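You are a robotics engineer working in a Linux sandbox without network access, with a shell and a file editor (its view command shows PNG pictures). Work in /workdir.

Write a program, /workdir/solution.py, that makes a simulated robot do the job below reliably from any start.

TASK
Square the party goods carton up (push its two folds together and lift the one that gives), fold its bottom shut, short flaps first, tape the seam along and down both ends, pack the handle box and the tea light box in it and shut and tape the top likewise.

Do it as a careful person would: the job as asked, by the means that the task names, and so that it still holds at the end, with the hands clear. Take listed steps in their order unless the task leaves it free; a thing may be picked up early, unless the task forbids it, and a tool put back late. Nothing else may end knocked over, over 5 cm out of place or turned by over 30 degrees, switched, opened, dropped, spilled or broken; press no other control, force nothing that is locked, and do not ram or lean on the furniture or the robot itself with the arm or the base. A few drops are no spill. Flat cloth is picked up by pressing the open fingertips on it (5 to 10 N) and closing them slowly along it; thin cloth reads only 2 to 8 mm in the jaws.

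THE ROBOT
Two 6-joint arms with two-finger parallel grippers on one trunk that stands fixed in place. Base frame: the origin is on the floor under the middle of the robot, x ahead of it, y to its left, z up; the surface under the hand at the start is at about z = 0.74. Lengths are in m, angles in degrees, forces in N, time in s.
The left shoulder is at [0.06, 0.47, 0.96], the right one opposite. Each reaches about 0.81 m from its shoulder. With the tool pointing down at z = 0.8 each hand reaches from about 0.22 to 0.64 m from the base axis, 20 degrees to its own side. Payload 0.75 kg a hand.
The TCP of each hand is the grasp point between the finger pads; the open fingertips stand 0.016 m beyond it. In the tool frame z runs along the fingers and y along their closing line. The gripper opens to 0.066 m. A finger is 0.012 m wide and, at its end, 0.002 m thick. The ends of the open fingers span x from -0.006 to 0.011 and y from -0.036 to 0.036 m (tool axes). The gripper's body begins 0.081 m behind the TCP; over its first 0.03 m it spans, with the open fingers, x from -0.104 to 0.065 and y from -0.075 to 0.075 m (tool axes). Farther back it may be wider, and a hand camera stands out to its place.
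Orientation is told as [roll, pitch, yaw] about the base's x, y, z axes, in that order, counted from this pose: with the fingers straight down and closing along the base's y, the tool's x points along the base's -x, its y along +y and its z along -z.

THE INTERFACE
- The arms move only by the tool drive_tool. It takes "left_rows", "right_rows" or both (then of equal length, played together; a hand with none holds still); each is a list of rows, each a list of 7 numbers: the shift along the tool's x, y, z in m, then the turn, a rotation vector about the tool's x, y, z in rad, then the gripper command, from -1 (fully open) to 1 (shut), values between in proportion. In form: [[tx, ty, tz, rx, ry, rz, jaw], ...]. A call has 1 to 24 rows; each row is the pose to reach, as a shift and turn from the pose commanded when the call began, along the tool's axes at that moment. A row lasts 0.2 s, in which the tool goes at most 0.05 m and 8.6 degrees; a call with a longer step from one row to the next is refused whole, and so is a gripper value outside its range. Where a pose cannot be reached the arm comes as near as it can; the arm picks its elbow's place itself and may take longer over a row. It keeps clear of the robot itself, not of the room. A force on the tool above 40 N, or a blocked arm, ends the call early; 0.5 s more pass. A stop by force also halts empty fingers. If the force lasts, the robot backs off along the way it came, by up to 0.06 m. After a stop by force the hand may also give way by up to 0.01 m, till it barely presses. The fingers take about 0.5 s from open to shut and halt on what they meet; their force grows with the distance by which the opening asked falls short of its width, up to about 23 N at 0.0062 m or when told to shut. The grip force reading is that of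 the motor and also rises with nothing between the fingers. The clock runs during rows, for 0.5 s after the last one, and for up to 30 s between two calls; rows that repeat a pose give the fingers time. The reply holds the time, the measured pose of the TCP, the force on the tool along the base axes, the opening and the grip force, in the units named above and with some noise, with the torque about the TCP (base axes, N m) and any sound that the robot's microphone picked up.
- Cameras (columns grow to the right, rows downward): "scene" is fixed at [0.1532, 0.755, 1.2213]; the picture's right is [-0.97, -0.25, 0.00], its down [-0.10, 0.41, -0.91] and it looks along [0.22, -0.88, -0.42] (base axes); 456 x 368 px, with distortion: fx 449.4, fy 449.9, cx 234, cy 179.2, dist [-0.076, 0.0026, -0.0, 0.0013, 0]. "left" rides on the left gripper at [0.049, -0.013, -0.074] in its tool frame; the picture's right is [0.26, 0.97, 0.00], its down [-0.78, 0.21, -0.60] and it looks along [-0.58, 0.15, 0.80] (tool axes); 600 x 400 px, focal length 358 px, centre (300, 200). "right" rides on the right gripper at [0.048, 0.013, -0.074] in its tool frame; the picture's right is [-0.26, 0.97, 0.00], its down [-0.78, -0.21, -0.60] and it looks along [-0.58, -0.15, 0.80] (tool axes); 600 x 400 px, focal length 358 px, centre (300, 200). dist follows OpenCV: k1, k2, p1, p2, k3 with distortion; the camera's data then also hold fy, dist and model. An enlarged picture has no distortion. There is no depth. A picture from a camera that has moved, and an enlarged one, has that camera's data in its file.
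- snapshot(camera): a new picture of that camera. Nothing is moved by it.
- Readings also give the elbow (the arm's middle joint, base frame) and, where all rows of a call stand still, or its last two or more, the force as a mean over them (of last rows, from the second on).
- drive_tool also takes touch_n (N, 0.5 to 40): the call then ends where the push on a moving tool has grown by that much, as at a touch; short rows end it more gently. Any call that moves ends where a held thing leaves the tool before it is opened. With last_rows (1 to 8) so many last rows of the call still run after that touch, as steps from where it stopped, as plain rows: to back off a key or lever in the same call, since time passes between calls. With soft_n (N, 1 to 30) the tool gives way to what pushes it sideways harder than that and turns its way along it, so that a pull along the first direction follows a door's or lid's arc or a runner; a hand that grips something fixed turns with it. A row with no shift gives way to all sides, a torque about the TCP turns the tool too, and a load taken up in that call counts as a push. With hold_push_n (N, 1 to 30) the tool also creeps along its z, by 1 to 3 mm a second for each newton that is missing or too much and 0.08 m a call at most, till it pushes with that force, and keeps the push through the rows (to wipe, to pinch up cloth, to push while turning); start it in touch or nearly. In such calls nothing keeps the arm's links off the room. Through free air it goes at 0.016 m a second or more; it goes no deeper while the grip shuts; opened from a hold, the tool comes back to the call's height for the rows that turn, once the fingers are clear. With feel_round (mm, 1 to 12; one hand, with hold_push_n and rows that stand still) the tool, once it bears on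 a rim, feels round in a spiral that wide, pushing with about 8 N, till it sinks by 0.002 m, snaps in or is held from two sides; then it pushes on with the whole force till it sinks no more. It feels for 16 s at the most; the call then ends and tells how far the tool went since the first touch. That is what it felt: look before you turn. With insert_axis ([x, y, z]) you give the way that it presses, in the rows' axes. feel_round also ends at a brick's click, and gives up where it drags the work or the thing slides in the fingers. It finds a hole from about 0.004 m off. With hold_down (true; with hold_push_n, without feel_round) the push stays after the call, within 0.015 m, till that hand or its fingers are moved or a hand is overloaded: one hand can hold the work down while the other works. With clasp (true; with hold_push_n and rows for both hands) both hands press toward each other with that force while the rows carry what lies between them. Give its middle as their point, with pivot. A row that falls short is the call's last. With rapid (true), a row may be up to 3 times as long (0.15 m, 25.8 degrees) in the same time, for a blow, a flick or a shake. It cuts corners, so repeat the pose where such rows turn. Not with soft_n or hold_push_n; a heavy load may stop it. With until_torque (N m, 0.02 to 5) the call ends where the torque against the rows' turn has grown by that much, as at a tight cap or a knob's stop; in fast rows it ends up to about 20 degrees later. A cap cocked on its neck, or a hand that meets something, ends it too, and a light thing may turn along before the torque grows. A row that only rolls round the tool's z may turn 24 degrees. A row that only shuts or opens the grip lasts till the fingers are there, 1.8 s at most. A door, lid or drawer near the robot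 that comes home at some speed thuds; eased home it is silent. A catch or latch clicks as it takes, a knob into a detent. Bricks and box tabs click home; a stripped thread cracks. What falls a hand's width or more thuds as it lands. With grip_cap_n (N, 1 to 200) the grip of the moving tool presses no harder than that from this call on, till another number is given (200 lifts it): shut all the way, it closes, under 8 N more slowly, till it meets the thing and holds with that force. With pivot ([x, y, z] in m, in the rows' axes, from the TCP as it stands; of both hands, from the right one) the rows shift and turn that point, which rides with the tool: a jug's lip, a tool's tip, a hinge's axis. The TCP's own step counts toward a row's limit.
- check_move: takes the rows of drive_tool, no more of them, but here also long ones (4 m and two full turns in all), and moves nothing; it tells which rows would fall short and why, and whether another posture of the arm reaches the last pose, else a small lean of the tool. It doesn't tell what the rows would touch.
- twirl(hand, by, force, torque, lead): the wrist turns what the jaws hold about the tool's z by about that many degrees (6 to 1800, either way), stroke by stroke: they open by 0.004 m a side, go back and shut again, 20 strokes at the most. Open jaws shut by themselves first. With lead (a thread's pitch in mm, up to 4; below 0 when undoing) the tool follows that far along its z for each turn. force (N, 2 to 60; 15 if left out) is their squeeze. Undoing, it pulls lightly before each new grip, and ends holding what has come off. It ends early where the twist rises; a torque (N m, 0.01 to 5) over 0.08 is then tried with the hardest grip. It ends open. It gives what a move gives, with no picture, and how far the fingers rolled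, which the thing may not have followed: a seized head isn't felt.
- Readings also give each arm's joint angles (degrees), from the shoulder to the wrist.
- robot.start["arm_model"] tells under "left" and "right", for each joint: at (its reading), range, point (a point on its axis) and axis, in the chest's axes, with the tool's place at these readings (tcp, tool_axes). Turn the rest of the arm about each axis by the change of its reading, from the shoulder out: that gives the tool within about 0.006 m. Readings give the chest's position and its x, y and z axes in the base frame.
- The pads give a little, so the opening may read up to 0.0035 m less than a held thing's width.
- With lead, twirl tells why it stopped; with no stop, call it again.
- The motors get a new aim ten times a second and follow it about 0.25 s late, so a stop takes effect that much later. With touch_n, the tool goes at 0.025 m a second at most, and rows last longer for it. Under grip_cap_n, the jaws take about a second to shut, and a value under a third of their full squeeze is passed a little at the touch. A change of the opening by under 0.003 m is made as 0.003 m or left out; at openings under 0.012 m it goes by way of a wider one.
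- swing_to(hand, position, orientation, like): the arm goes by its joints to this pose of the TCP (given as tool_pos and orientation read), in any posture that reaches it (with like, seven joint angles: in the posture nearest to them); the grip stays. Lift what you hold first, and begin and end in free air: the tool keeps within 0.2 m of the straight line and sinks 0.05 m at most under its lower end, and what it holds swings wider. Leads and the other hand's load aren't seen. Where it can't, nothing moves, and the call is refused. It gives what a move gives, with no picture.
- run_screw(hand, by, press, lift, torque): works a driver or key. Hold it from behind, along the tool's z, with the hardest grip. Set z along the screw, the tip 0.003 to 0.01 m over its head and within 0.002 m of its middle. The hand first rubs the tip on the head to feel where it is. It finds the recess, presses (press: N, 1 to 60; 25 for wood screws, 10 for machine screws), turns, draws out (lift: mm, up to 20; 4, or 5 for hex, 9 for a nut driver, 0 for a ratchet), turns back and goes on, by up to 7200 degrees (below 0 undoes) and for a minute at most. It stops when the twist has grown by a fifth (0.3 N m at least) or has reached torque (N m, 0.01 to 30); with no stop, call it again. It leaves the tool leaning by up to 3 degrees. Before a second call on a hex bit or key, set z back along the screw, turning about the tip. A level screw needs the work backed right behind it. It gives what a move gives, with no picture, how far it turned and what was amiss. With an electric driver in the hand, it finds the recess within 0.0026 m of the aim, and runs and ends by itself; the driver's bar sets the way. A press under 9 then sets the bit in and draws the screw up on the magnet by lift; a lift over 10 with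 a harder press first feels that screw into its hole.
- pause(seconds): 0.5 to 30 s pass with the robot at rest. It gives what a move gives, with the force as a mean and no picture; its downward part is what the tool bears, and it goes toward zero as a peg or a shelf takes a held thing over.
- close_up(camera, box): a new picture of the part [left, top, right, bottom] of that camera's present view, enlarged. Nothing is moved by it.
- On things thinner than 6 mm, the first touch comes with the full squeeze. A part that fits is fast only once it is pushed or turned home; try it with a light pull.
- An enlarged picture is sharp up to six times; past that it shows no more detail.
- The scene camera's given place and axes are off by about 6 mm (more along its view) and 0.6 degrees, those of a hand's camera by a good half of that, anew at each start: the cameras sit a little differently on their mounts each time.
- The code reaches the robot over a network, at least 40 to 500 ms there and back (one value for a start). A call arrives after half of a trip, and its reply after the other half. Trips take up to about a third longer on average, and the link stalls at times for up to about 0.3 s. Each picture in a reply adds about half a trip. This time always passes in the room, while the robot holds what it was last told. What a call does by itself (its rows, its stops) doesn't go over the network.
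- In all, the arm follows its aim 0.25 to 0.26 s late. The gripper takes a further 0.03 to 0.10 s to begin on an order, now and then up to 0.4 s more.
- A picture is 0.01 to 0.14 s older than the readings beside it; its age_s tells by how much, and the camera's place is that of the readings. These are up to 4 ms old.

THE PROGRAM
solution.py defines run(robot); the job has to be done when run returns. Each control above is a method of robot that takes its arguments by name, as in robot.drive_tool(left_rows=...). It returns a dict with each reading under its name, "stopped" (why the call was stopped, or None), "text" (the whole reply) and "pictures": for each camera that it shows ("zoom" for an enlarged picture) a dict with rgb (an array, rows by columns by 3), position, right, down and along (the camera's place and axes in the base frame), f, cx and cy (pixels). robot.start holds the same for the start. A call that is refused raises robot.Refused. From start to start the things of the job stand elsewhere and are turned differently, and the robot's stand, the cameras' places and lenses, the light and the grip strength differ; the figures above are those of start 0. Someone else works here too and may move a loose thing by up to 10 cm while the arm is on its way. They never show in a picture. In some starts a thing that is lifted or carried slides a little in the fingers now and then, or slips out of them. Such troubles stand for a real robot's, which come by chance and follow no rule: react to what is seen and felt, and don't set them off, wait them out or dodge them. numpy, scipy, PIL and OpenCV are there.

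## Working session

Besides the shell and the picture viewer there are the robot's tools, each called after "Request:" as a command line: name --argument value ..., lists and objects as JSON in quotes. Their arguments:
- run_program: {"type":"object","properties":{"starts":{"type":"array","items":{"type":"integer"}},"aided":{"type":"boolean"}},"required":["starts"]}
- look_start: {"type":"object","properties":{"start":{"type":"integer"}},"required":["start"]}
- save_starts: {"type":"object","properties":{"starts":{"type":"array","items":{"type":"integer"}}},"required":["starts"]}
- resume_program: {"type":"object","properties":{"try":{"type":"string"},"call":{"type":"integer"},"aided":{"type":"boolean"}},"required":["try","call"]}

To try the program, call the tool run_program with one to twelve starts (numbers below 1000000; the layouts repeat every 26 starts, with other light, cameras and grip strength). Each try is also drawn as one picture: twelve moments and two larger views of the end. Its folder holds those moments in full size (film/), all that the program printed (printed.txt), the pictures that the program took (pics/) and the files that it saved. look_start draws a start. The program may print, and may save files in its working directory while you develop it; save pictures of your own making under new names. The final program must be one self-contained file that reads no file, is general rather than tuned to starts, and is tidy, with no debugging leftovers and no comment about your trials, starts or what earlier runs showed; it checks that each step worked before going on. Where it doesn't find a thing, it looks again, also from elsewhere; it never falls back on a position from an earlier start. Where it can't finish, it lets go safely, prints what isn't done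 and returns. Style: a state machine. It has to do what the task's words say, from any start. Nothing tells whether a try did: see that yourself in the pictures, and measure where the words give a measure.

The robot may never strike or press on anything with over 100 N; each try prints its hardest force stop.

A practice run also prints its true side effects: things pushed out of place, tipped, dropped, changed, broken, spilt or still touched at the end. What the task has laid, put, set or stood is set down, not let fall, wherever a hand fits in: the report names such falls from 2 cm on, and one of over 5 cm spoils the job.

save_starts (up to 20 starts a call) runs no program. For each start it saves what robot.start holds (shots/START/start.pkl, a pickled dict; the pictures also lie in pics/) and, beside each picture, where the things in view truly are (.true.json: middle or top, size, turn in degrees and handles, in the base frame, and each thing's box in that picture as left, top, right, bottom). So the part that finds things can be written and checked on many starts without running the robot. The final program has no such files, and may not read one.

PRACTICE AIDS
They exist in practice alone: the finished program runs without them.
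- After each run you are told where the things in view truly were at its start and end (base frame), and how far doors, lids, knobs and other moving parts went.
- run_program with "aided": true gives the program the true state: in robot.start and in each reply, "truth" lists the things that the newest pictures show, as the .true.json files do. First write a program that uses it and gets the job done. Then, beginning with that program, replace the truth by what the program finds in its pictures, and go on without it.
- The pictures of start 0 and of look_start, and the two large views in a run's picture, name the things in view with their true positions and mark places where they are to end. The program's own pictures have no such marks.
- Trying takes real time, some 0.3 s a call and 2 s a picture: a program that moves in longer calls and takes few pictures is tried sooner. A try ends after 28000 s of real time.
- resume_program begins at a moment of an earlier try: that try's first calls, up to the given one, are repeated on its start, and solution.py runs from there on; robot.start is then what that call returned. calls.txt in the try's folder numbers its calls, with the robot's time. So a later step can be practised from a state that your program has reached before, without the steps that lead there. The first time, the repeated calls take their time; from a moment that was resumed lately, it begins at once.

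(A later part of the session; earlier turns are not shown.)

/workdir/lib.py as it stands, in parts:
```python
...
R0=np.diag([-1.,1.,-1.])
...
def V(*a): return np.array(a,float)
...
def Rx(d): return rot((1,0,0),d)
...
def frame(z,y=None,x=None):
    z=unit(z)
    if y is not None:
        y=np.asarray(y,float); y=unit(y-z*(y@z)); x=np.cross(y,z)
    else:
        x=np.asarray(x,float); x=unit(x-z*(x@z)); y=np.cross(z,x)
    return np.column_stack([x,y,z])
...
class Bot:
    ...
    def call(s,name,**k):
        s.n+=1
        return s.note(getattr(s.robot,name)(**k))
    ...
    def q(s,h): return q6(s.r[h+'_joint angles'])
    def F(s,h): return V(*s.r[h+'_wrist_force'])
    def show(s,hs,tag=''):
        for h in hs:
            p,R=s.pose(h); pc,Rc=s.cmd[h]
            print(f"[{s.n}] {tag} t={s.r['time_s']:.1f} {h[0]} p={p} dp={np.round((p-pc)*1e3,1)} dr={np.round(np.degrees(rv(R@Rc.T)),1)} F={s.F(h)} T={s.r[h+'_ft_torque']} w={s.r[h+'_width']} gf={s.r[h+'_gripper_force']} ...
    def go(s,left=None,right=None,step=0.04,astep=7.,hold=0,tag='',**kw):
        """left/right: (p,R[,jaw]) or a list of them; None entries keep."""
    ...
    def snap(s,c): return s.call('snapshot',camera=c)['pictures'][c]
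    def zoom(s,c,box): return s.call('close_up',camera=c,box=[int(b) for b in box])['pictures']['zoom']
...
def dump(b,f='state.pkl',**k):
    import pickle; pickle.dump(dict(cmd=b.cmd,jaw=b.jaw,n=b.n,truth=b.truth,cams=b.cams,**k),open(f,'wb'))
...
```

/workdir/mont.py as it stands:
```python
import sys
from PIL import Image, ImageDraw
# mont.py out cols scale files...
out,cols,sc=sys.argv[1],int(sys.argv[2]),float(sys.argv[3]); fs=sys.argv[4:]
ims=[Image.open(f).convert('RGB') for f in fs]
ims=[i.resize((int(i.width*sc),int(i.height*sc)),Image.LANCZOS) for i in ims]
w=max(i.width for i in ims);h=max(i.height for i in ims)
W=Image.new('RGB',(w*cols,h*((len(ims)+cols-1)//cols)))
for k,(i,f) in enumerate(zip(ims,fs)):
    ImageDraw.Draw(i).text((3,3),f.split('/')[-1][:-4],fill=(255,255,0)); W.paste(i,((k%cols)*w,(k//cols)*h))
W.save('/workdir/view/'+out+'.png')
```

View /workdir/view/a.png

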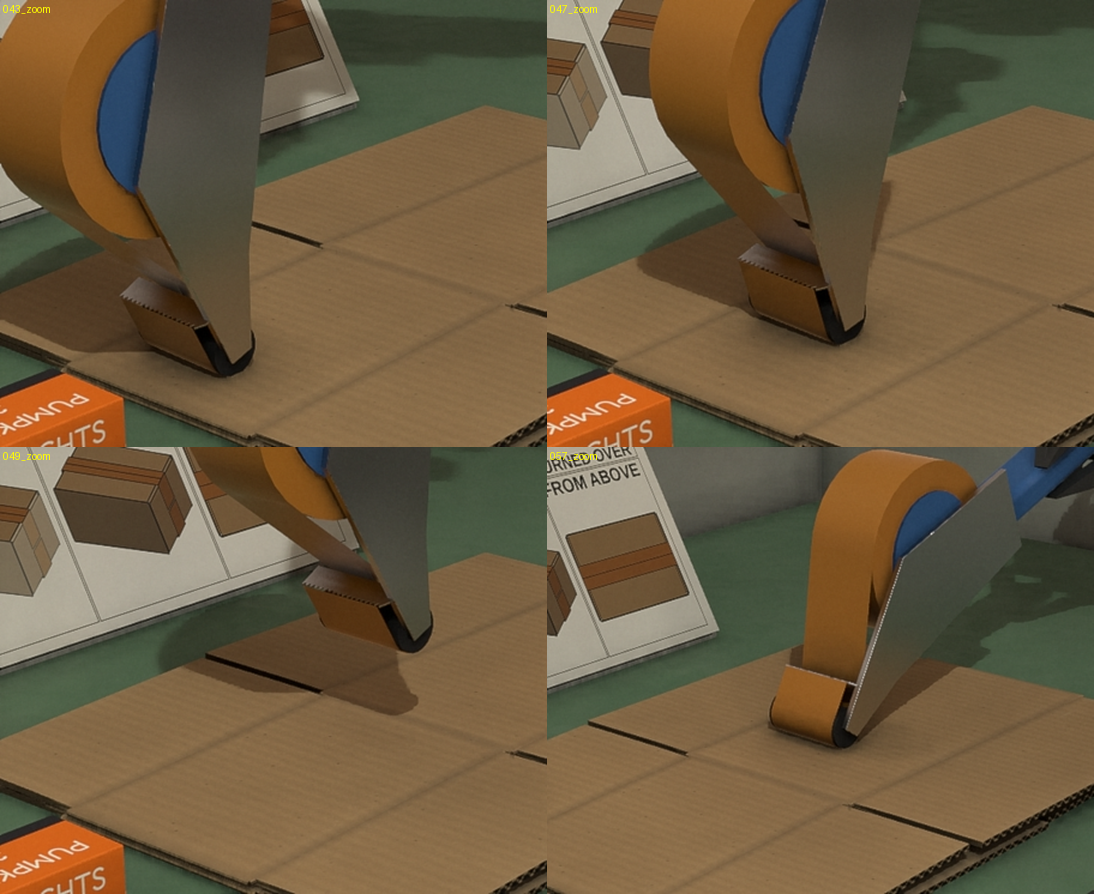

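```bash
cd /workdir; cat >> lib.py <<'E'
def ang(b,cam='scene',snap=True):
    b.truth={k:v for k,v in b.truth.items() if 'carton' not in k}
    if snap: b.snap(cam)
    t=b.truth; c=t.get('carton',{})
    print('    C',c.get('centre'),c.get('yaw'),c.get('tilt'),' '.join(''.join(w[0] for w in k.split()[1:])+'=%.0f'%v['now'] for k,v in sorted(t.items()) if 'now' in v and 'carton' in k))
def at(P,R,off,j=None): return (np.asarray(P,float)-R@np.asarray(off,float),R,j)
def sd(a): return math.sin(math.radians(a))
def cd(a): return math.cos(math.radians(a))
E
cat > solution.py <<'E'
import sys; sys.path.insert(0,'/workdir')
from lib import *
def run(robot):
    b=Bot(robot)
    c=V(*b.truth['carton']['centre']); x=c[0]
    yl=c[1]+0.122; H=V(x,c[1]-0.12,0.742)
    RL=frame((0,-cd(42),-sd(42)),y=(1,0,0)); oL=V(0.011,0,0.016)
    phi=40
    RR=frame((0,cd(phi),-sd(phi)),x=(-1,0,0)); oR=V(0.0025,-0.034,0.016)
    print(RL,RR)
    b.go(left=at((x,yl+0.03,0.85),RL,oL,-1),right=at((x,H[1]-0.2,0.85),RR,oR,-1))
    b.go(left=at((x,yl+0.03,0.755),RL,oL,-1),right=at((x,H[1]-0.2,0.755),RR,oR,-1),step=0.02)
    for z in (0.745,0.74,0.735,0.73):
        b.go(left=at((x,yl+0.03,z),RL,oL,-1),right=at((x,H[1]-0.2,z),RR,oR,-1),step=0.005,hold=2)
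    b.snap('left');b.snap('right')
    b.go(left=at((x,yl,z),RL,oL,-1),right=at((x,H[1]-0.16,z),RR,oR,-1),step=0.005,hold=2)
    ang(b)
    d=V(0,cd(phi),-sd(phi))
    def tip(t):
        if t<phi: return H+0.17*V(0,-cd(t),sd(t))+d*0.02
        return H+0.15*V(0,-cd(t),sd(t))
    for T in ((5,10,15,20),(30,40,50,60),(70,80,90)):
        b.go(right=[at(tip(t),RR,oR) for t in T],step=0.008,hold=2); ang(b)
    b.go(right=at(tip(90)+V(0,-0.1,0),RR,oR),step=0.01,hold=2); ang(b)
    b.call('pause',seconds=5); ang(b)
    dump(b)
E
```

```text
(no output)
```

Request:
run_program --starts '[12]' --aided true

```text
start 12: the program ran to its end; ended at 40 s after 20 calls; force stops 2, the hardest at 49 N; side effects: parcel right is still touched; parcel left is still touched; picture: runs/011_start12/film.png
truly, at the start (base frame, m): party goods carton middle [0.38, -0.13, 0.742], turned -90.0 degrees; handle box middle [0.262, 0.162, 0.759], turned 89.0 degrees; party goods carton inside top [0.325, -0.13, 0.828], turned -90.0 degrees; tea light box middle [0.448, 0.176, 0.758], turned -83.0 degrees; party goods carton back wall middle [0.38, -0.3, 0.752], turned to 178.0 degrees (shut 90.0, open 0.0); party goods carton left wall middle [0.38, -0.095, 0.749], turned to 2.0 degrees (shut 90.0, open 0.0); party goods carton front bottom flap middle [0.276, -0.13, 0.742], turned to 0.0 degrees (shut 90.0, open 0.0); party goods carton back bottom flap middle [0.276, -0.3, 0.752], turned to 0.0 degrees (shut 90.0, open 0.0); party goods carton left bottom flap middle [0.28, -0.095, 0.749], turned to 0.0 degrees (shut 90.0, open 0.0); party goods carton front top flap middle [0.484, -0.13, 0.742], turned to 0.0 degrees (shut 90.0, open 0.0); party goods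 carton back top flap middle [0.484, -0.3, 0.752], turned to 0.0 degrees (shut 90.0, open 0.0); party goods carton left top flap middle [0.48, -0.095, 0.749], turned to 0.0 degrees (shut 90.0, open 0.0); carton leaflet middle [0.764, -0.235, 0.873], turned -90.0 degrees
truly, at the end (base frame, m): party goods carton middle [0.385, -0.123, 0.792], turned -90.0 degrees; handle box middle [0.262, 0.162, 0.759], turned 89.0 degrees; party goods carton inside top [0.331, -0.087, 0.87], turned -90.0 degrees; tea light box middle [0.448, 0.176, 0.758], turned -83.0 degrees; party goods carton right wall middle [0.384, -0.309, 0.88], turned to 2.1 degrees (shut 90.0, open 0.0); party goods carton left wall middle [0.385, -0.089, 0.783], turned to 2.1 degrees (shut 90.0, open 0.0); party goods carton back wall middle [0.384, -0.274, 0.871], turned to 178.0 degrees (shut 90.0, open 0.0); party goods carton right top flap middle [0.484, -0.309, 0.88], turned to -0.0 degrees (shut 90.0, open 0.0); party goods carton left top flap middle [0.485, -0.089, 0.783], turned to 0.0 degrees (shut 90.0, open 0.0); party goods carton back top flap middle [0.488, -0.274, 0.871], turned to 0.0 degrees (shut 90.0, open 0.0); party goods carton left bottom flap middle [0.285, -0.088, 0.783], turned to 0.0 degrees (shut 90.0, open 0.0); party goods carton back bottom flap middle [0.281, -0.273, 0.871], turned to 0.0 degrees (shut 90.0, open 0.0); party goods carton front top flap middle [0.489, -0.124, 0.792], turned to 0.0 degrees (shut 90.0, open 0.0); party goods carton front bottom flap middle [0.281, -0.123, 0.791], turned to -0.0 degrees (shut 90.0, open 0.0); blue tape gun middle [0.414, -0.611, 0.769], turned 4.0 degrees; carton leaflet middle [0.764, -0.235, 0.873], turned -90.0 degrees
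truly, parts that move: party goods carton back wall turns from 90 (shut) to 0 (open) degrees: 178 at the start, 178 to 178 on the way, 178 at the end; party goods carton left wall turns from 90 (shut) to 0 (open) degrees: 2 at the start, 2 to 2.1 on the way, 2.1 at the end; party goods carton front bottom flap turns from 90 (shut) to 0 (open) degrees: 0 at the start, 0 to 0 on the way, -0 at the end; party goods carton back bottom flap turns from 90 (shut) to 0 (open) degrees: 0 at the start, 0 to 0 on the way, 0 at the end; party goods carton left bottom flap turns from 90 (shut) to 0 (open) degrees: 0 at the start, 0 to 0 on the way, 0 at the end; party goods carton front top flap turns from 90 (shut) to 0 (open) degrees: 0 at the start, 0 to 0 on the way, 0 at the end; party goods carton back top flap turns from 90 (shut) to 0 (open) degrees: 0 at the start, 0 to 0 on the way, 0 at the end; party goods carton left top flap turns from 90 (shut) to 0 (open) degrees: 0 at the start, 0 to 0 on the way, 0 at the end
 -0.11] w=0.0661 gf=0.0 q=[-20  32 121  55  64 -63] stopped in row 2 (right hand): the force on the tool passed its limit at 40 N (the readings are from after the stop); the commanded pose is now the measured one
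[6]  STOP t=12.3 l p=[0.3795 0.0244 0.7619] dp=[-0.5 -2.1 13. ] dr=[-0.8  0.5  0.2] F=[-0.9  0.6  0.7] T=[-0.16, 0.2, -0.05] w=0.0661 gf=0.0 q=[  43   45   98   90   34 -125] stopped in row 7 (right hand): the force on the tool passed its limit at 49 N (the readings are from after the stop); the commanded pose is now the measured one
[6]  STOP t=12.3 r p=[ 0.3908 -0.4356  0.79  ] dp=[ 8.3  4.8 23.7] dr=[ 0.1 -2.   0.2] F=[-2.6  0.3  4.5] T=[-1.12, -0.15, -0.23] w=0.0661 gf=0.0 q=[-20  32 121  55  63 -63] stopped in row 7 (right hand): the force on the tool passed its limit at 49 N (the readings are from after the stop); the commanded pose is now the measured one
[9]  t=16.5 l p=[0.391  0.0016 0.7623] dp=[11.   5.1 13.4] dr=[-1.2 -0.   1.1] F=[-7.4 15.3 18.2] T=[0.05, 0.62, -0.58] w=0.0661 gf=0.1 q=[  44   47   92   88   32 -120] 
[9]  t=16.5 r p=[ 0.392  -0.4201  0.7783] dp=[  9.5 -19.7  12. ] dr=[-0.  -1.1 -2.8] F=[ -4.2 -15.4  27.2] T=[-0.73, 0.48, 0.24] w=0.0642 gf=0.1 q=[-18  33 122  60  60 -63] 
    C [0.38, -0.13, 0.742] -90.0 0 bbf=0 btf=0 bw=178 fbf=0 ftf=0 lbf=0 ltf=0 lw=2 rtf=-0 rw=2
[11]  t=19.9 r p=[ 0.3832 -0.389   0.8191] dp=[ 0.7 -4.2 -4.5] dr=[-0.1  0.4 -0.5] F=[ 5.  -2.9 -7.1] T=[-0.12, -0.09, -0.11] w=0.0661 gf=0.1 q=[-12  25 125  58  62 -56] 
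    C [0.38, -0.131, 0.756] -90.0 7 bbf=0 btf=0 bw=178 fbf=0 ftf=0 lbf=0 ltf=0 lw=2 rtf=-0 rw=2
[13]  t=25.0 r p=[ 0.378  -0.3198  0.9011] dp=[-4.5 -4.4 -7.1] dr=[-0.4  1.3  0. ] F=[ 0.7 -1.5 -3.9] T=[0.02, 0.1, 0.22] w=0.0661 gf=0.1 q=[  0  10 126  58  63 -37] 
    C [0.381, -0.124, 0.789] -90.0 23 bbf=0 btf=0 bw=178 fbf=-0 ftf=0 lbf=0 ltf=0 lw=2 rtf=-0 rw=2
[15]  t=29.2 r p=[ 0.4024 -0.2834  0.9291] dp=[ 19.9 -43.    0.8] dr=[-1.5 -1.6 -4.9] F=[ -4.3 -27.1  11.4] T=[-0.56, 0.27, 0.61] w=0.0661 gf=0.1 q=[  7   7 122  61  57 -28] 
    C [0.389, -0.115, 0.801] -89.0 30 bbf=0 btf=0 bw=178 fbf=-0 ftf=0 lbf=0 ltf=0 lw=2 rtf=-0 rw=2
[17]  t=33.1 r p=[ 0.3834 -0.3404  0.928 ] dp=[ 0.9  0.  -0.3] dr=[-0.3  0.  -0.1] F=[ 1.2 -0.5 -0.8] T=[-0.06, -0.11, -0.15] w=0.0661 gf=0.0 q=[ -4   7 123  55  68 -35] 
    C [0.386, -0.122, 0.792] -90.0 25 bbf=0 btf=0 bw=178 fbf=-0 ftf=0 lbf=0 ltf=0 lw=2 rtf=-0 rw=2
    C [0.385, -0.123, 0.792] -90.0 25 bbf=0 btf=0 bw=178 fbf=-0 ftf=0 lbf=0 ltf=0 lw=2 rtf=-0 rw=2
```

```bash
cd /workdir; head -22 runs/011_start12/printed.txt | cut -c1-190 | tail -14; python3 mont.py a 2 1 $(ls runs/011_start12/pics/*left.png | tail -1)  $(ls runs/011_start12/pics/*right.png | tail -1) $(ls runs/011_start12/pics/*scene.png | sed -n '2p;4p')
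```

```text
[2]  t=5.7 r p=[ 0.3821 -0.436   0.7962] dp=[-0.4  4.4  4.9] dr=[1.  0.1 0.1] F=[-7.9  2.9 13.1] T=[-1.25, -0.04, -0.27] w=0.0661 gf=0.1 q=[-21  31 121  54  65 -61] 
[3]  t=7.3 l p=[0.3775 0.0252 0.7679] dp=[-2.5 -1.3  4. ] dr=[-0.1  0.1 -0.2] F=[-4.2  4.4  3. ] T=[-0.06, 0.1, -0.21] w=0.0661 gf=0.1 q=[  43   43   98   88   33 -124] 
[3]  t=7.3 r p=[ 0.3851 -0.4341  0.7922] dp=[ 2.6  6.3 10.9] dr=[ 1.  -0.9  0.5] F=[-11.9   4.9  27.5] T=[-2.81, -0.21, -0.55] w=0.0661 gf=0.0 q=[-20  32 121  54  64 -62] 
[4]  t=8.9 l p=[0.3782 0.0248 0.7631] dp=[-1.8 -1.7  4.2] dr=[-0.1  0.1 -0.3] F=[-4.8  5.   3.6] T=[-0.07, 0.08, -0.18] w=0.0661 gf=0.1 q=[  43   44   98   89   33 -125] 
[4]  t=8.9 r p=[ 0.3872 -0.4343  0.7919] dp=[ 4.7  6.1 15.6] dr=[ 0.9 -1.   0. ] F=[-14.9   4.3  35.7] T=[-3.69, -0.25, -0.89] w=0.0661 gf=0.1 q=[-20  32 121  55  64 -62] 
[5]  STOP t=10.1 l p=[0.3784 0.025  0.7617] dp=[-1.6 -1.5  7.8] dr=[-0.1  0.7  0.3] F=[-0.3  0.2  1.4] T=[-0.06, 0.17, 0.01] w=0.0657 gf=0.0 q=[  43   44   98   89   33 -124] stopped in row 
[5]  STOP t=10.1 r p=[ 0.39   -0.4349  0.792 ] dp=[ 7.5  5.5 20.7] dr=[ 0.8 -1.5  0. ] F=[ 2.  -0.3  0.6] T=[-0.7, -0.11, -0.11] w=0.0661 gf=0.0 q=[-20  32 121  55  64 -63] stopped in row 2 
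[6]  STOP t=12.3 l p=[0.3795 0.0244 0.7619] dp=[-0.5 -2.1 13. ] dr=[-0.8  0.5  0.2] F=[-0.9  0.6  0.7] T=[-0.16, 0.2, -0.05] w=0.0661 gf=0.0 q=[  43   45   98   90   34 -125] stopped in row 
[6]  STOP t=12.3 r p=[ 0.3908 -0.4356  0.79  ] dp=[ 8.3  4.8 23.7] dr=[ 0.1 -2.   0.2] F=[-2.6  0.3  4.5] T=[-1.12, -0.15, -0.23] w=0.0661 gf=0.0 q=[-20  32 121  55  63 -63] stopped in row 7
[9]  t=16.5 l p=[0.391  0.0016 0.7623] dp=[11.   5.1 13.4] dr=[-1.2 -0.   1.1] F=[-7.4 15.3 18.2] T=[0.05, 0.62, -0.58] w=0.0661 gf=0.1 q=[  44   47   92   88   32 -120] 
[9]  t=16.5 r p=[ 0.392  -0.4201  0.7783] dp=[  9.5 -19.7  12. ] dr=[-0.  -1.1 -2.8] F=[ -4.2 -15.4  27.2] T=[-0.73, 0.48, 0.24] w=0.0642 gf=0.1 q=[-18  33 122  60  60 -63] 
    C [0.38, -0.13, 0.742] -90.0 0 bbf=0 btf=0 bw=178 fbf=0 ftf=0 lbf=0 ltf=0 lw=2 rtf=-0 rw=2
[11]  t=19.9 r p=[ 0.3832 -0.389   0.8191] dp=[ 0.7 -4.2 -4.5] dr=[-0.1  0.4 -0.5] F=[ 5.  -2.9 -7.1] T=[-0.12, -0.09, -0.11] w=0.0661 gf=0.1 q=[-12  25 125  58  62 -56] 
    C [0.38, -0.131, 0.756] -90.0 7 bbf=0 btf=0 bw=178 fbf=0 ftf=0 lbf=0 ltf=0 lw=2 rtf=-0 rw=2
```

View /workdir/view/a.png

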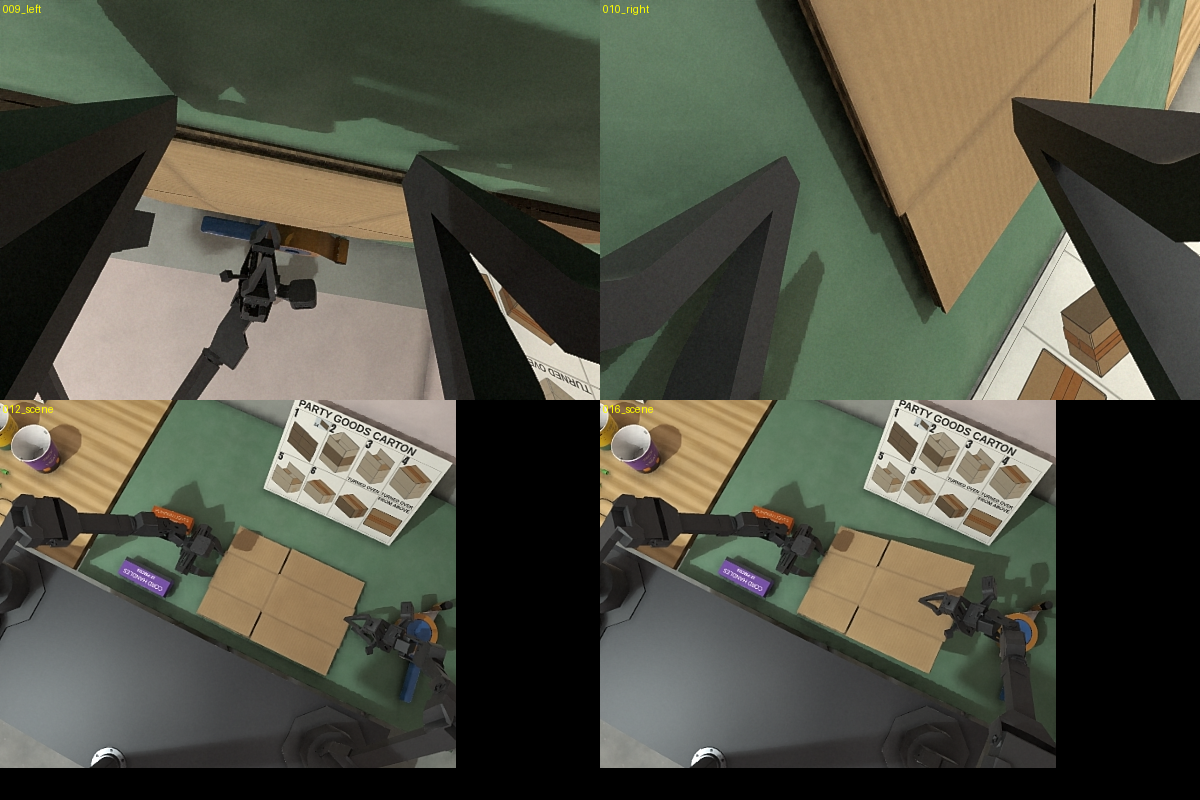

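```bash
cd /workdir; python3 - <<'E'
s=open('lib.py').read()
a=s.index("            print(f\"[{s.n}]"); e=s.index("\n",a)
s=s[:a]+"""            f=lambda v,k=1,d=0: '('+' '.join(('%.'+str(d)+'f')%(x*k) for x in v)+')'
            print(f"[{s.n}]{tag} {h[0]} p{f(p,1e3)} dp{f(p-pc,1e3)} F{f(s.F(h))} T{f(s.r[h+'_ft_torque'],1,1)} w{s.r[h+'_width']*1e3:.1f} q{f(s.q(h))}",(s.r.get('stopped') or '')[:75])"""+s[e:]
open('lib.py','w').write(s)
E
cat > solution.py <<'E'
import sys; sys.path.insert(0,'/workdir')
from lib import *
def run(robot):
    b=Bot(robot)
    c=V(*b.truth['carton']['centre']); x=c[0]
    yl=c[1]+0.12; H=V(x,c[1]-0.12,0.7435); yr=H[1]-0.17
    RL=Rx(-18)@R0; RR=Rx(18)@R0; o=V(0,0,0.016)
    L=lambda y,z: at((x,y,z),RL,o,1); R=lambda y,z: at((x,y,z),RR,o,1)
    b.go(left=L(yl+0.02,0.85),right=R(yr-0.02,0.85))
    b.go(left=L(yl+0.02,0.755),right=R(yr-0.02,0.755),step=0.02)
    for z in (0.745,0.738):
        b.go(left=L(yl+0.02,z),right=R(yr-0.02,z),step=0.005,hold=2)
    for d in (0,0.01,0.02):
        b.go(left=L(yl-d,z),right=R(yr+d,z),step=0.005,hold=2); ang(b)
    for z2 in (0.75,0.76,0.77,0.79):
        b.go(left=L(yl-d,z),right=R(yr+d,z2),step=0.005,hold=2); ang(b)
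    for d2 in (0.03,0.04,0.05,0.06):
        b.go(left=L(yl-d,z),right=R(yr+d2,z2),step=0.005,hold=2); ang(b)
    dump(b)
E
```

```text
(no output)
```

Request:
run_program --starts '[7]' --aided true

```text
start 7: the program ran to its end; ended at 25 s after 26 calls; force stops 0; side effects: parcel right is still touched; parcel left is still touched; picture: runs/012_start7/film.png
truly, at the start (base frame, m): party goods carton middle [0.387, -0.025, 0.742], turned -90.0 degrees; handle box middle [0.359, 0.245, 0.759], turned -70.0 degrees; party goods carton inside top [0.332, -0.025, 0.828], turned -90.0 degrees; tea light box middle [0.573, 0.256, 0.758], turned 177.0 degrees; party goods carton left bottom flap middle [0.287, 0.011, 0.749], turned to 0.0 degrees (shut 90.0, open 0.0); party goods carton front bottom flap middle [0.283, -0.025, 0.742], turned to 0.0 degrees (shut 90.0, open 0.0); party goods carton back bottom flap middle [0.282, -0.194, 0.752], turned to 0.0 degrees (shut 90.0, open 0.0); party goods carton left wall middle [0.387, 0.01, 0.749], turned to 2.0 degrees (shut 90.0, open 0.0); party goods carton back wall middle [0.386, -0.195, 0.752], turned to 178.0 degrees (shut 90.0, open 0.0); party goods carton left top flap middle [0.487, 0.009, 0.749], turned to 0.0 degrees (shut 90.0, open 0.0); party goods carton front top flap middle [0.491, -0.026, 0.742], turned to 0.0 degrees (shut 90.0, open 0.0); party goods carton back top flap middle [0.49, -0.196, 0.752], turned to 0.0 degrees (shut 90.0, open 0.0)
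truly, at the end (base frame, m): party goods carton middle [0.4, -0.023, 0.756], turned -88.0 degrees; handle box middle [0.359, 0.245, 0.759], turned -70.0 degrees; party goods carton inside top [0.345, -0.014, 0.842], turned -88.0 degrees; tea light box middle [0.573, 0.256, 0.758], turned 177.0 degrees; party goods carton left wall middle [0.399, 0.013, 0.759], turned to 2.0 degrees (shut 90.0, open 0.0); party goods carton right wall middle [0.407, -0.226, 0.783], turned to 2.0 degrees (shut 90.0, open 0.0); party goods carton back wall middle [0.405, -0.19, 0.786], turned to 178.0 degrees (shut 90.0, open 0.0); party goods carton left top flap middle [0.499, 0.016, 0.759], turned to 0.0 degrees (shut 90.0, open 0.0); party goods carton left bottom flap middle [0.299, 0.01, 0.758], turned to 0.0 degrees (shut 90.0, open 0.0); party goods carton front top flap middle [0.504, -0.019, 0.756], turned to 0.1 degrees (shut 90.0, open 0.0); party goods carton back top flap middle [0.509, -0.187, 0.786], turned to 0.0 degrees (shut 90.0, open 0.0); party goods carton back bottom flap middle [0.302, -0.193, 0.786], turned to 0.0 degrees (shut 90.0, open 0.0); party goods carton front bottom flap middle [0.296, -0.026, 0.756], turned to 0.0 degrees (shut 90.0, open 0.0); blue tape gun middle [0.438, -0.541, 0.769], turned -3.0 degrees; carton leaflet middle [0.753, -0.084, 0.873], turned -92.0 degrees
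truly, parts that move: party goods carton left bottom flap turns from 90 (shut) to 0 (open) degrees: 0 at the start, 0 to 0 on the way, 0 at the end; party goods carton front bottom flap turns from 90 (shut) to 0 (open) degrees: 0 at the start, 0 to 0 on the way, 0 at the end; party goods carton back bottom flap turns from 90 (shut) to 0 (open) degrees: 0 at the start, 0 to 0 on the way, 0 at the end; party goods carton left wall turns from 90 (shut) to 0 (open) degrees: 2 at the start, 2 to 2 on the way, 2 at the end; party goods carton back wall turns from 90 (shut) to 0 (open) degrees: 178 at the start, 178 to 178 on the way, 178 at the end; party goods carton left top flap turns from 90 (shut) to 0 (open) degrees: 0 at the start, 0 to 0 on the way, 0 at the end; party goods carton front top flap turns from 90 (shut) to 0 (open) degrees: 0 at the start, 0 to 0.1 on the way, 0.1 at the end; party goods carton back top flap turns from 90 (shut) to 0 (open) degrees: 0 at the start, 0 to 0 on the way, 0 at the end
43 41 92 20 37 28) 
[9] r p(394 -320 755) dp(7 -20 1) F(-6 -15 6) T(0.1 0.1 0.1) w0.0 q(15 27 122 36 31 -14) 
    C [0.395, -0.023, 0.742] -90.0 0 bbf=0 btf=0 bw=178 fbf=0 ftf=0 lbf=0 ltf=0 lw=2
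[11] l p(400 100 754) dp(13 21 0) F(-8 18 11) T(0.1 -0.0 -0.1) w0.0 q(43 41 92 20 37 28) 
[11] r p(391 -320 757) dp(4 -20 -8) F(3 -12 -8) T(-0.0 -0.2 0.0) w0.0 q(15 26 122 34 32 -12) 
    C [0.395, -0.023, 0.743] -91.0 0 bbf=0 btf=0 bw=178 fbf=0 ftf=0 lbf=0 ltf=0 lw=2
[13] l p(400 100 754) dp(13 20 0) F(-9 18 11) T(0.0 0.0 -0.0) w0.0 q(43 41 92 20 37 28) 
[13] r p(392 -319 768) dp(5 -19 -7) F(4 -11 -7) T(-0.0 -0.2 0.1) w0.0 q(15 25 122 33 33 -10) 
    C [0.395, -0.023, 0.746] -91.0 2 bbf=0 btf=0 bw=178 fbf=0 ftf=0 lbf=0 ltf=0 lw=2
[15] l p(400 100 754) dp(14 20 0) F(-8 18 11) T(-0.0 -0.2 -0.0) w0.0 q(43 41 92 20 37 28) 
[15] r p(391 -319 778) dp(4 -19 -8) F(1 -11 -5) T(-0.0 -0.2 -0.0) w0.0 q(15 23 122 31 35 -9) 
    C [0.395, -0.023, 0.749] -91.0 3 bbf=0 btf=0 bw=178 fbf=0 ftf=0 lbf=0 ltf=0 lw=2
[17] l p(401 100 754) dp(14 20 0) F(-9 19 11) T(0.0 -0.1 0.0) w0.0 q(43 41 92 20 37 28) 
[17] r p(390 -317 797) dp(3 -17 -8) F(3 -10 -7) T(-0.0 -0.2 -0.1) w0.0 q(16 20 122 29 38 -6) 
    C [0.394, -0.023, 0.754] -91.0 6 bbf=0 btf=0 bw=178 fbf=0 ftf=0 lbf=0 ltf=0 lw=2
[19] l p(401 100 754) dp(14 20 0) F(-8 19 12) T(-0.1 -0.2 -0.0) w0.0 q(43 41 92 20 37 28) 
[19] r p(391 -317 798) dp(4 -27 -7) F(-1 -17 -2) T(-0.1 0.1 0.2) w0.0 q(16 20 122 28 38 -4) 
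    C [0.395, -0.023, 0.755] -91.0 6 bbf=0 btf=0 bw=178 fbf=0 ftf=0 lbf=0 ltf=0 lw=2
[21] l p(401 100 754) dp(14 20 0) F(-8 19 12) T(-0.1 -0.2 -0.1) w0.0 q(43 41 92 20 37 28) 
[21] r p(397 -316 801) dp(10 -36 -5) F(-3 -21 1) T(-0.1 0.1 0.2) w0.0 q(16 20 121 28 38 -3) 
    C [0.397, -0.023, 0.755] -90.0 6 bbf=0 btf=0 bw=178 fbf=0 ftf=0 lbf=0 ltf=0 lw=2
[23] l p(401 100 754) dp(14 20 0) F(-8 19 12) T(-0.1 -0.1 -0.2) w0.0 q(43 41 92 20 37 28) 
[23] r p(403 -315 803) dp(16 -45 -2) F(-5 -28 5) T(-0.1 0.2 0.2) w0.0 q(16 20 120 27 38 -1) 
    C [0.399, -0.023, 0.756] -89.0 7 bbf=0 btf=0 bw=178 fbf=0 ftf=0 lbf=0 ltf=0 lw=2
[25] STOP l p(400 100 754) dp(13 21 1) F(-3 4 2) T(-0.2 -0.2 0.1) w0.0 q(43 41 92 20 37 28) stopped in row 3 (right hand): the arm was blocked (hand on something outsi
[25] STOP r p(409 -316 804) dp(22 -57 -1) F(3 -0 0) T(-0.1 -0.1 0.1) w0.0 q(16 20 119 27 37 -1) stopped in row 3 (right hand): the arm was blocked (hand on something outsi
    C [0.4, -0.023, 0.756] -88.0 7 bbf=0 btf=0 bw=178 fbf=0 ftf=0 lbf=0 ltf=0 lw=2
```

```bash
cd /workdir; head -14 runs/012_start7/printed.txt | tail -10; cat > solution.py <<'E'
import sys; sys.path.insert(0,'/workdir')
from lib import *
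def run(robot):
    b=Bot(robot)
    b.zoom('left',[200,50,440,210]); b.zoom('right',[200,50,440,210])
    b.snap('left'); b.snap('right')
E
```

```text
[3] l p(389 118 765) dp(2 -2 5) F(0 -1 3) T(0.2 0.2 -0.1) w0.0 q(41 36 98 24 35 23) 
[3] r p(388 -336 763) dp(2 3 3) F(-1 -0 4) T(0.0 0.2 0.1) w0.0 q(12 25 124 36 33 -19) 
[4] l p(389 119 758) dp(2 -1 5) F(-1 0 4) T(0.1 0.2 -0.1) w0.0 q(41 37 98 24 34 23) 
[4] r p(388 -336 756) dp(1 4 2) F(-0 -0 3) T(0.0 0.2 0.1) w0.0 q(12 26 124 37 32 -21) 
[5] l p(389 102 754) dp(2 2 1) F(-7 7 3) T(-0.1 -0.1 0.1) w0.0 q(43 39 95 23 35 26) 
[5] r p(386 -319 754) dp(-1 1 1) F(-4 -4 4) T(0.1 0.1 0.0) w0.0 q(15 26 123 37 31 -18) 
    C [0.386, -0.021, 0.742] -90.0 0 bbf=0 btf=0 bw=178 fbf=0 ftf=0 lbf=0 ltf=0 lw=2
[7] l p(394 102 754) dp(7 12 0) F(-8 15 7) T(-0.1 -0.1 0.0) w0.0 q(43 40 94 21 36 27) 
[7] r p(389 -319 754) dp(2 -9 1) F(-7 -11 8) T(0.1 0.2 0.1) w0.0 q(15 27 123 37 31 -16) 
    C [0.39, -0.022, 0.742] -90.0 0 bbf=0 btf=0 bw=178 fbf=0 ftf=0 lbf=0 ltf=0 lw=2
```

Request:
resume_program --try "012_start7" --call 22

```text
start 7: the program ran to its end; ended at 23 s after 4 calls; force stops 0; side effects: parcel right is still touched; parcel back is still touched; parcel left is still touched; picture: runs/013_start7/film.png
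truly, at the start (base frame, m): party goods carton middle [0.387, -0.025, 0.742], turned -90.0 degrees; handle box middle [0.359, 0.245, 0.759], turned -70.0 degrees; party goods carton inside top [0.332, -0.025, 0.828], turned -90.0 degrees; tea light box middle [0.573, 0.256, 0.758], turned 177.0 degrees; party goods carton left bottom flap middle [0.287, 0.011, 0.749], turned to 0.0 degrees (shut 90.0, open 0.0); party goods carton front bottom flap middle [0.283, -0.025, 0.742], turned to 0.0 degrees (shut 90.0, open 0.0); party goods carton back bottom flap middle [0.282, -0.194, 0.752], turned to 0.0 degrees (shut 90.0, open 0.0); party goods carton left wall middle [0.387, 0.01, 0.749], turned to 2.0 degrees (shut 90.0, open 0.0); party goods carton back wall middle [0.386, -0.195, 0.752], turned to 178.0 degrees (shut 90.0, open 0.0); party goods carton left top flap middle [0.487, 0.009, 0.749], turned to 0.0 degrees (shut 90.0, open 0.0); party goods carton front top flap middle [0.491, -0.026, 0.742], turned to 0.0 degrees (shut 90.0, open 0.0); party goods carton back top flap middle [0.49, -0.196, 0.752], turned to 0.0 degrees (shut 90.0, open 0.0)
truly, at the end (base frame, m): handle box middle [0.359, 0.245, 0.759], turned -70.0 degrees; party goods carton inside top [0.342, -0.013, 0.841], turned -90.0 degrees; tea light box middle [0.573, 0.256, 0.758], turned 177.0 degrees; party goods carton left wall middle [0.397, 0.013, 0.758], turned to 2.0 degrees (shut 90.0, open 0.0); party goods carton right wall middle [0.397, -0.227, 0.781], turned to 2.0 degrees (shut 90.0, open 0.0); party goods carton back wall middle [0.397, -0.191, 0.784], turned to 178.0 degrees (shut 90.0, open 0.0); party goods carton left top flap middle [0.497, 0.013, 0.758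], turned to 0.0 degrees (shut 90.0, open 0.0); party goods carton left bottom flap middle [0.297, 0.013, 0.758], turned to 0.0 degrees (shut 90.0, open 0.0); party goods carton front top flap middle [0.501, -0.023, 0.755], turned to 0.1 degrees (shut 90.0, open 0.0); party goods carton back top flap middle [0.501, -0.19, 0.784], turned to 0.0 degrees (shut 90.0, open 0.0); party goods carton back bottom flap middle [0.293, -0.191, 0.784], turned to 0.0 degrees (shut 90.0, open 0.0); party goods carton front bottom flap middle [0.293, -0.023, 0.755], turned to 0.0 degrees (shut 90.0, open 0.0); blue tape gun middle [0.438, -0.541, 0.769], turned -3.0 degrees; carton leaflet middle [0.753, -0.084, 0.873], turned -92.0 degrees
truly, parts that move: party goods carton left bottom flap turns from 90 (shut) to 0 (open) degrees: 0 at the start, 0 to 0 on the way, 0 at the end; party goods carton front bottom flap turns from 90 (shut) to 0 (open) degrees: 0 at the start, 0 to 0 on the way, 0 at the end; party goods carton back bottom flap turns from 90 (shut) to 0 (open) degrees: 0 at the start, 0 to 0 on the way, 0 at the end; party goods carton left wall turns from 90 (shut) to 0 (open) degrees: 2 at the start, 2 to 2 on the way, 2 at the end; party goods carton back wall turns from 90 (shut) to 0 (open) degrees: 178 at the start, 178 to 178 on the way, 178 at the end; party goods carton left top flap turns from 90 (shut) to 0 (open) degrees: 0 at the start, 0 to 0 on the way, 0 at the end; party goods carton front top flap turns from 90 (shut) to 0 (open) degrees: 0 at the start, 0 to 0.1 on the way, 0.1 at the end; party goods carton back top flap turns from 90 (shut) to 0 (open) degrees: 0 at the start, 0 to 0 on the way, 0 at the end
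```

```bash
cd /workdir; python3 mont.py a 2 1 $(ls runs/013_start7/pics/*zoom.png | tail -2) $(ls runs/013_start7/pics/*left.png | tail -1)  $(ls runs/013_start7/pics/*right.png | tail -1)
```

```text
(no output)
```

View /workdir/view/a.png

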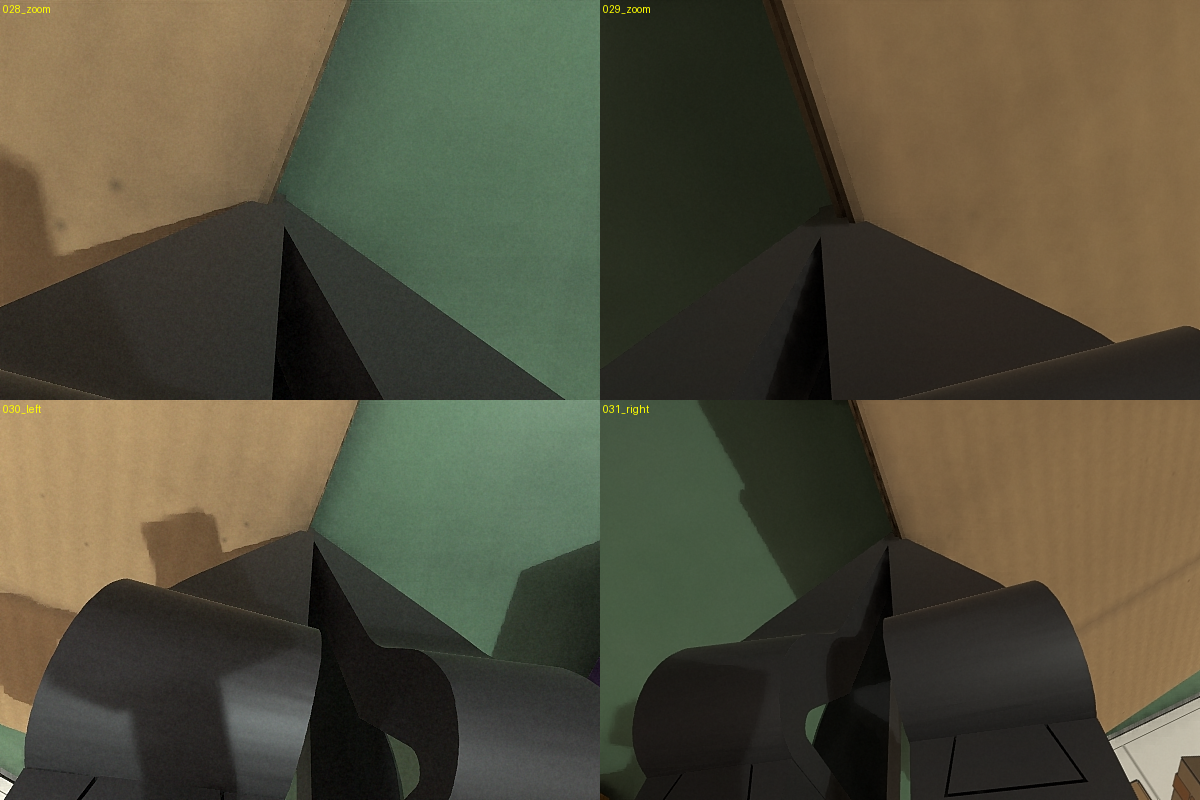

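```bash
cd /workdir; cat > solution.py <<'E'
import sys; sys.path.insert(0,'/workdir')
from lib import *
def run(robot):
    b=Bot(robot)
    c=V(*b.truth['carton']['centre']); x=c[0]
    yl=c[1]+0.12; H=V(x,c[1]-0.12,0.7435); yr=H[1]-0.17
    RL=Rx(-35)@R0; oL=V(0.003,0,0.016)
    RR=frame((0,cd(45),-sd(45)),y=(-1,0,0)); oR=V(0.009,0,0.016)
    L=lambda y,z: at((x,y,z),RL,oL,1); R=lambda y,z: at((x,y,z),RR,oR,1)
    b.go(left=L(yl+0.02,0.85),right=R(yr-0.03,0.85))
    b.go(left=L(yl+0.02,0.755),right=R(yr-0.03,0.755),step=0.02)
    for z in (0.745,0.738,0.733):
        b.go(left=L(yl+0.02,z),right=R(yr-0.03,z),step=0.005,hold=2)
    for d in (0,0.015,0.03,0.04):
        b.go(left=L(yl-d,z),right=R(yr+d-0.008,z),step=0.005,hold=2); ang(b)
    b.zoom('left',[200,50,440,210]); b.zoom('right',[200,50,440,210])
    for z2 in (0.76,0.78):
        b.go(left=L(yl-d,z),right=R(yr+d-0.008,z2),step=0.005,hold=2); ang(b)
    dump(b)
E
```

```text
(no output)
```

Request:
run_program --starts '[7]' --aided true

```text
start 7: the program ran to its end; ended at 22 s after 19 calls; force stops 0; side effects: parcel right is still touched; parcel back is still touched; parcel left is still touched; picture: runs/014_start7/film.png
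truly, at the start (base frame, m): party goods carton middle [0.387, -0.025, 0.742], turned -90.0 degrees; handle box middle [0.359, 0.245, 0.759], turned -70.0 degrees; party goods carton inside top [0.332, -0.025, 0.828], turned -90.0 degrees; tea light box middle [0.573, 0.256, 0.758], turned 177.0 degrees; party goods carton left bottom flap middle [0.287, 0.011, 0.749], turned to 0.0 degrees (shut 90.0, open 0.0); party goods carton front bottom flap middle [0.283, -0.025, 0.742], turned to 0.0 degrees (shut 90.0, open 0.0); party goods carton back bottom flap middle [0.282, -0.194, 0.752], turned to 0.0 degrees (shut 90.0, open 0.0); party goods carton left wall middle [0.387, 0.01, 0.749], turned to 2.0 degrees (shut 90.0, open 0.0); party goods carton back wall middle [0.386, -0.195, 0.752], turned to 178.0 degrees (shut 90.0, open 0.0); party goods carton left top flap middle [0.487, 0.009, 0.749], turned to 0.0 degrees (shut 90.0, open 0.0); party goods carton front top flap middle [0.491, -0.026, 0.742], turned to 0.0 degrees (shut 90.0, open 0.0); party goods carton back top flap middle [0.49, -0.196, 0.752], turned to 0.0 degrees (shut 90.0, open 0.0)
truly, at the end (base frame, m): party goods carton middle [0.394, 0.005, 0.752], turned -86.0 degrees; handle box middle [0.374, 0.205, 0.759], turned -72.0 degrees; party goods carton inside top [0.34, 0.009, 0.839], turned -86.0 degrees; tea light box middle [0.573, 0.256, 0.758], turned 177.0 degrees; party goods carton left wall middle [0.392, 0.041, 0.756], turned to 2.0 degrees (shut 90.0, open 0.0); party goods carton left top flap middle [0.492, 0.048, 0.756], turned to -0.0 degrees (shut 90.0, open 0.0); party goods carton right wall middle [0.409, -0.198, 0.774], turned to 2.0 degrees (shut 90.0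, open 0.0); party goods carton front top flap middle [0.498, 0.013, 0.752], turned to 0.2 degrees (shut 90.0, open 0.0); party goods carton right bottom flap middle [0.31, -0.205, 0.774], turned to -0.0 degrees (shut 90.0, open 0.0); party goods carton back wall middle [0.407, -0.163, 0.777], turned to 178.0 degrees (shut 90.0, open 0.0); party goods carton left bottom flap middle [0.292, 0.033, 0.756], turned to 0.0 degrees (shut 90.0, open 0.0); party goods carton right top flap middle [0.509, -0.191, 0.773], turned to -0.0 degrees (shut 90.0, open 0.0); party goods carton front bottom flap middle [0.291, -0.002, 0.752], turned to 0.0 degrees (shut 90.0, open 0.0); party goods carton back bottom flap middle [0.303, -0.17, 0.777], turned to 0.0 degrees (shut 90.0, open 0.0); party goods carton back top flap middle [0.51, -0.155, 0.777], turned to 0.0 degrees (shut 90.0, open 0.0); blue tape gun middle [0.438, -0.541, 0.769], turned -3.0 degrees
truly, parts that move: party goods carton left bottom flap turns from 90 (shut) to 0 (open) degrees: 0 at the start, 0 to 0 on the way, 0 at the end; party goods carton front bottom flap turns from 90 (shut) to 0 (open) degrees: 0 at the start, 0 to 0 on the way, 0 at the end; party goods carton back bottom flap turns from 90 (shut) to 0 (open) degrees: 0 at the start, 0 to 0 on the way, 0 at the end; party goods carton left wall turns from 90 (shut) to 0 (open) degrees: 2 at the start, 2 to 2 on the way, 2 at the end; party goods carton back wall turns from 90 (shut) to 0 (open) degrees: 178 at the start, 178 to 178 on the way, 178 at the end; party goods carton left top flap turns from 90 (shut) to 0 (open) degrees: 0 at the start, 0 to 0 on the way, -0 at the end; party goods carton front top flap turns from 90 (shut) to 0 (open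) degrees: 0 at the start, 0 to 0.2 on the way, 0.2 at the end; party goods carton back top flap turns from 90 (shut) to 0 (open) degrees: 0 at the start, 0 to 0 on the way, 0 at the end
[1] l p(392 124 869) dp(2 -0 6) F(0 0 3) T(0.0 0.2 -0.2) w0.0 q(35 22 106 46 40 2) 
[1] r p(386 -348 869) dp(-2 2 1) F(-6 1 0) T(-0.1 -0.1 -0.1) w0.0 q(-4 14 125 56 60 -132) 
[2] l p(392 123 774) dp(2 -1 6) F(-1 0 3) T(-0.0 0.2 -0.2) w0.0 q(35 35 107 63 32 -19) 
[2] r p(385 -346 775) dp(-2 4 2) F(-4 -1 4) T(0.1 0.1 0.1) w0.0 q(-4 31 125 66 52 -149) 
[3] l p(391 124 762) dp(1 -0 4) F(-2 2 3) T(-0.1 0.1 -0.2) w0.0 q(35 36 107 65 32 -21) 
[3] r p(386 -346 765) dp(-1 4 2) F(-3 -0 4) T(0.1 0.1 0.1) w0.0 q(-3 33 125 67 51 -151) 
[4] l p(392 124 759) dp(2 -0 8) F(-6 6 13) T(1.0 0.3 -0.0) w0.0 q(35 37 107 66 31 -22) 
[4] r p(386 -346 757) dp(-2 4 2) F(-4 -0 4) T(0.1 0.1 0.1) w0.0 q(-3 34 125 68 51 -152) 
[5] l p(395 124 760) dp(5 -1 14) F(-9 9 23) T(2.0 0.5 0.2) w0.0 q(35 37 107 67 31 -22) 
[5] r p(386 -346 753) dp(-1 4 2) F(-3 0 4) T(0.1 0.1 0.1) w0.0 q(-3 35 124 68 51 -153) 
[6] l p(404 111 760) dp(14 7 14) F(-8 11 22) T(2.1 0.6 0.1) w0.0 q(36 38 104 66 31 -19) 
[6] r p(388 -325 752) dp(1 3 2) F(2 -2 -0) T(0.1 0.0 0.2) w0.0 q(0 35 124 72 49 -153) 
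    C [0.386, -0.019, 0.742] -90.0 0 bbf=0 btf=0 bw=178 fbf=0 ftf=0 lbf=0 ltf=0 lw=2
[8] l p(406 97 760) dp(16 8 14) F(-5 10 21) T(1.9 0.6 -0.0) w0.0 q(37 39 102 64 30 -16) 
[8] r p(386 -310 752) dp(-1 3 1) F(-1 -0 2) T(0.1 0.0 0.1) w0.0 q(3 35 124 73 48 -152) 
    C [0.386, -0.004, 0.742] -89.0 0 bbf=0 btf=0 bw=178 fbf=0 ftf=0 lbf=0 ltf=0 lw=2
[10] l p(409 85 760) dp(19 11 14) F(-7 14 22) T(2.0 0.6 0.1) w0.0 q(38 40 99 62 30 -12) 
[10] r p(387 -299 752) dp(0 -1 1) F(-3 -4 1) T(0.1 0.0 0.1) w0.0 q(5 35 124 75 48 -151) 
    C [0.386, 0.006, 0.742] -89.0 0 bbf=0 btf=0 bw=178 fbf=0 ftf=0 lbf=0 ltf=0 lw=2
[12] l p(413 80 760) dp(23 16 14) F(-8 17 24) T(2.0 0.7 0.0) w0.0 q(38 41 98 61 30 -10) 
[12] r p(392 -299 752) dp(6 -11 1) F(-2 -9 3) T(0.1 0.0 0.1) w0.0 q(5 35 124 77 47 -151) 
    C [0.386, 0.006, 0.742] -89.0 0 bbf=0 btf=0 bw=178 fbf=0 ftf=0 lbf=0 ltf=0 lw=2
[16] l p(414 79 761) dp(23 14 15) F(-8 18 23) T(0.3 0.1 0.0) w0.0 q(38 41 97 61 30 -10) 
[16] r p(392 -299 770) dp(5 -11 -8) F(6 -6 -11) T(-0.2 -0.1 -0.1) w0.0 q(5 31 124 73 47 -145) 
    C [0.394, 0.007, 0.747] -86.0 2 bbf=0 btf=0 bw=178 fbf=0 ftf=0 lbf=0 ltf=-0 lw=2 rw=2
[18] l p(414 77 763) dp(24 13 17) F(-8 17 23) T(0.0 0.0 -0.1) w0.0 q(38 41 97 61 30 -11) 
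[18] r p(390 -299 789) dp(3 -11 -9) F(6 -7 -10) T(-0.2 -0.1 -0.1) w0.0 q(5 28 125 70 48 -142) 
    C [0.394, 0.005, 0.752] -86.0 5 bbf=0 btf=0 bw=178 fbf=0 ftf=0 lbf=0 ltf=-0 lw=2 rw=2
```

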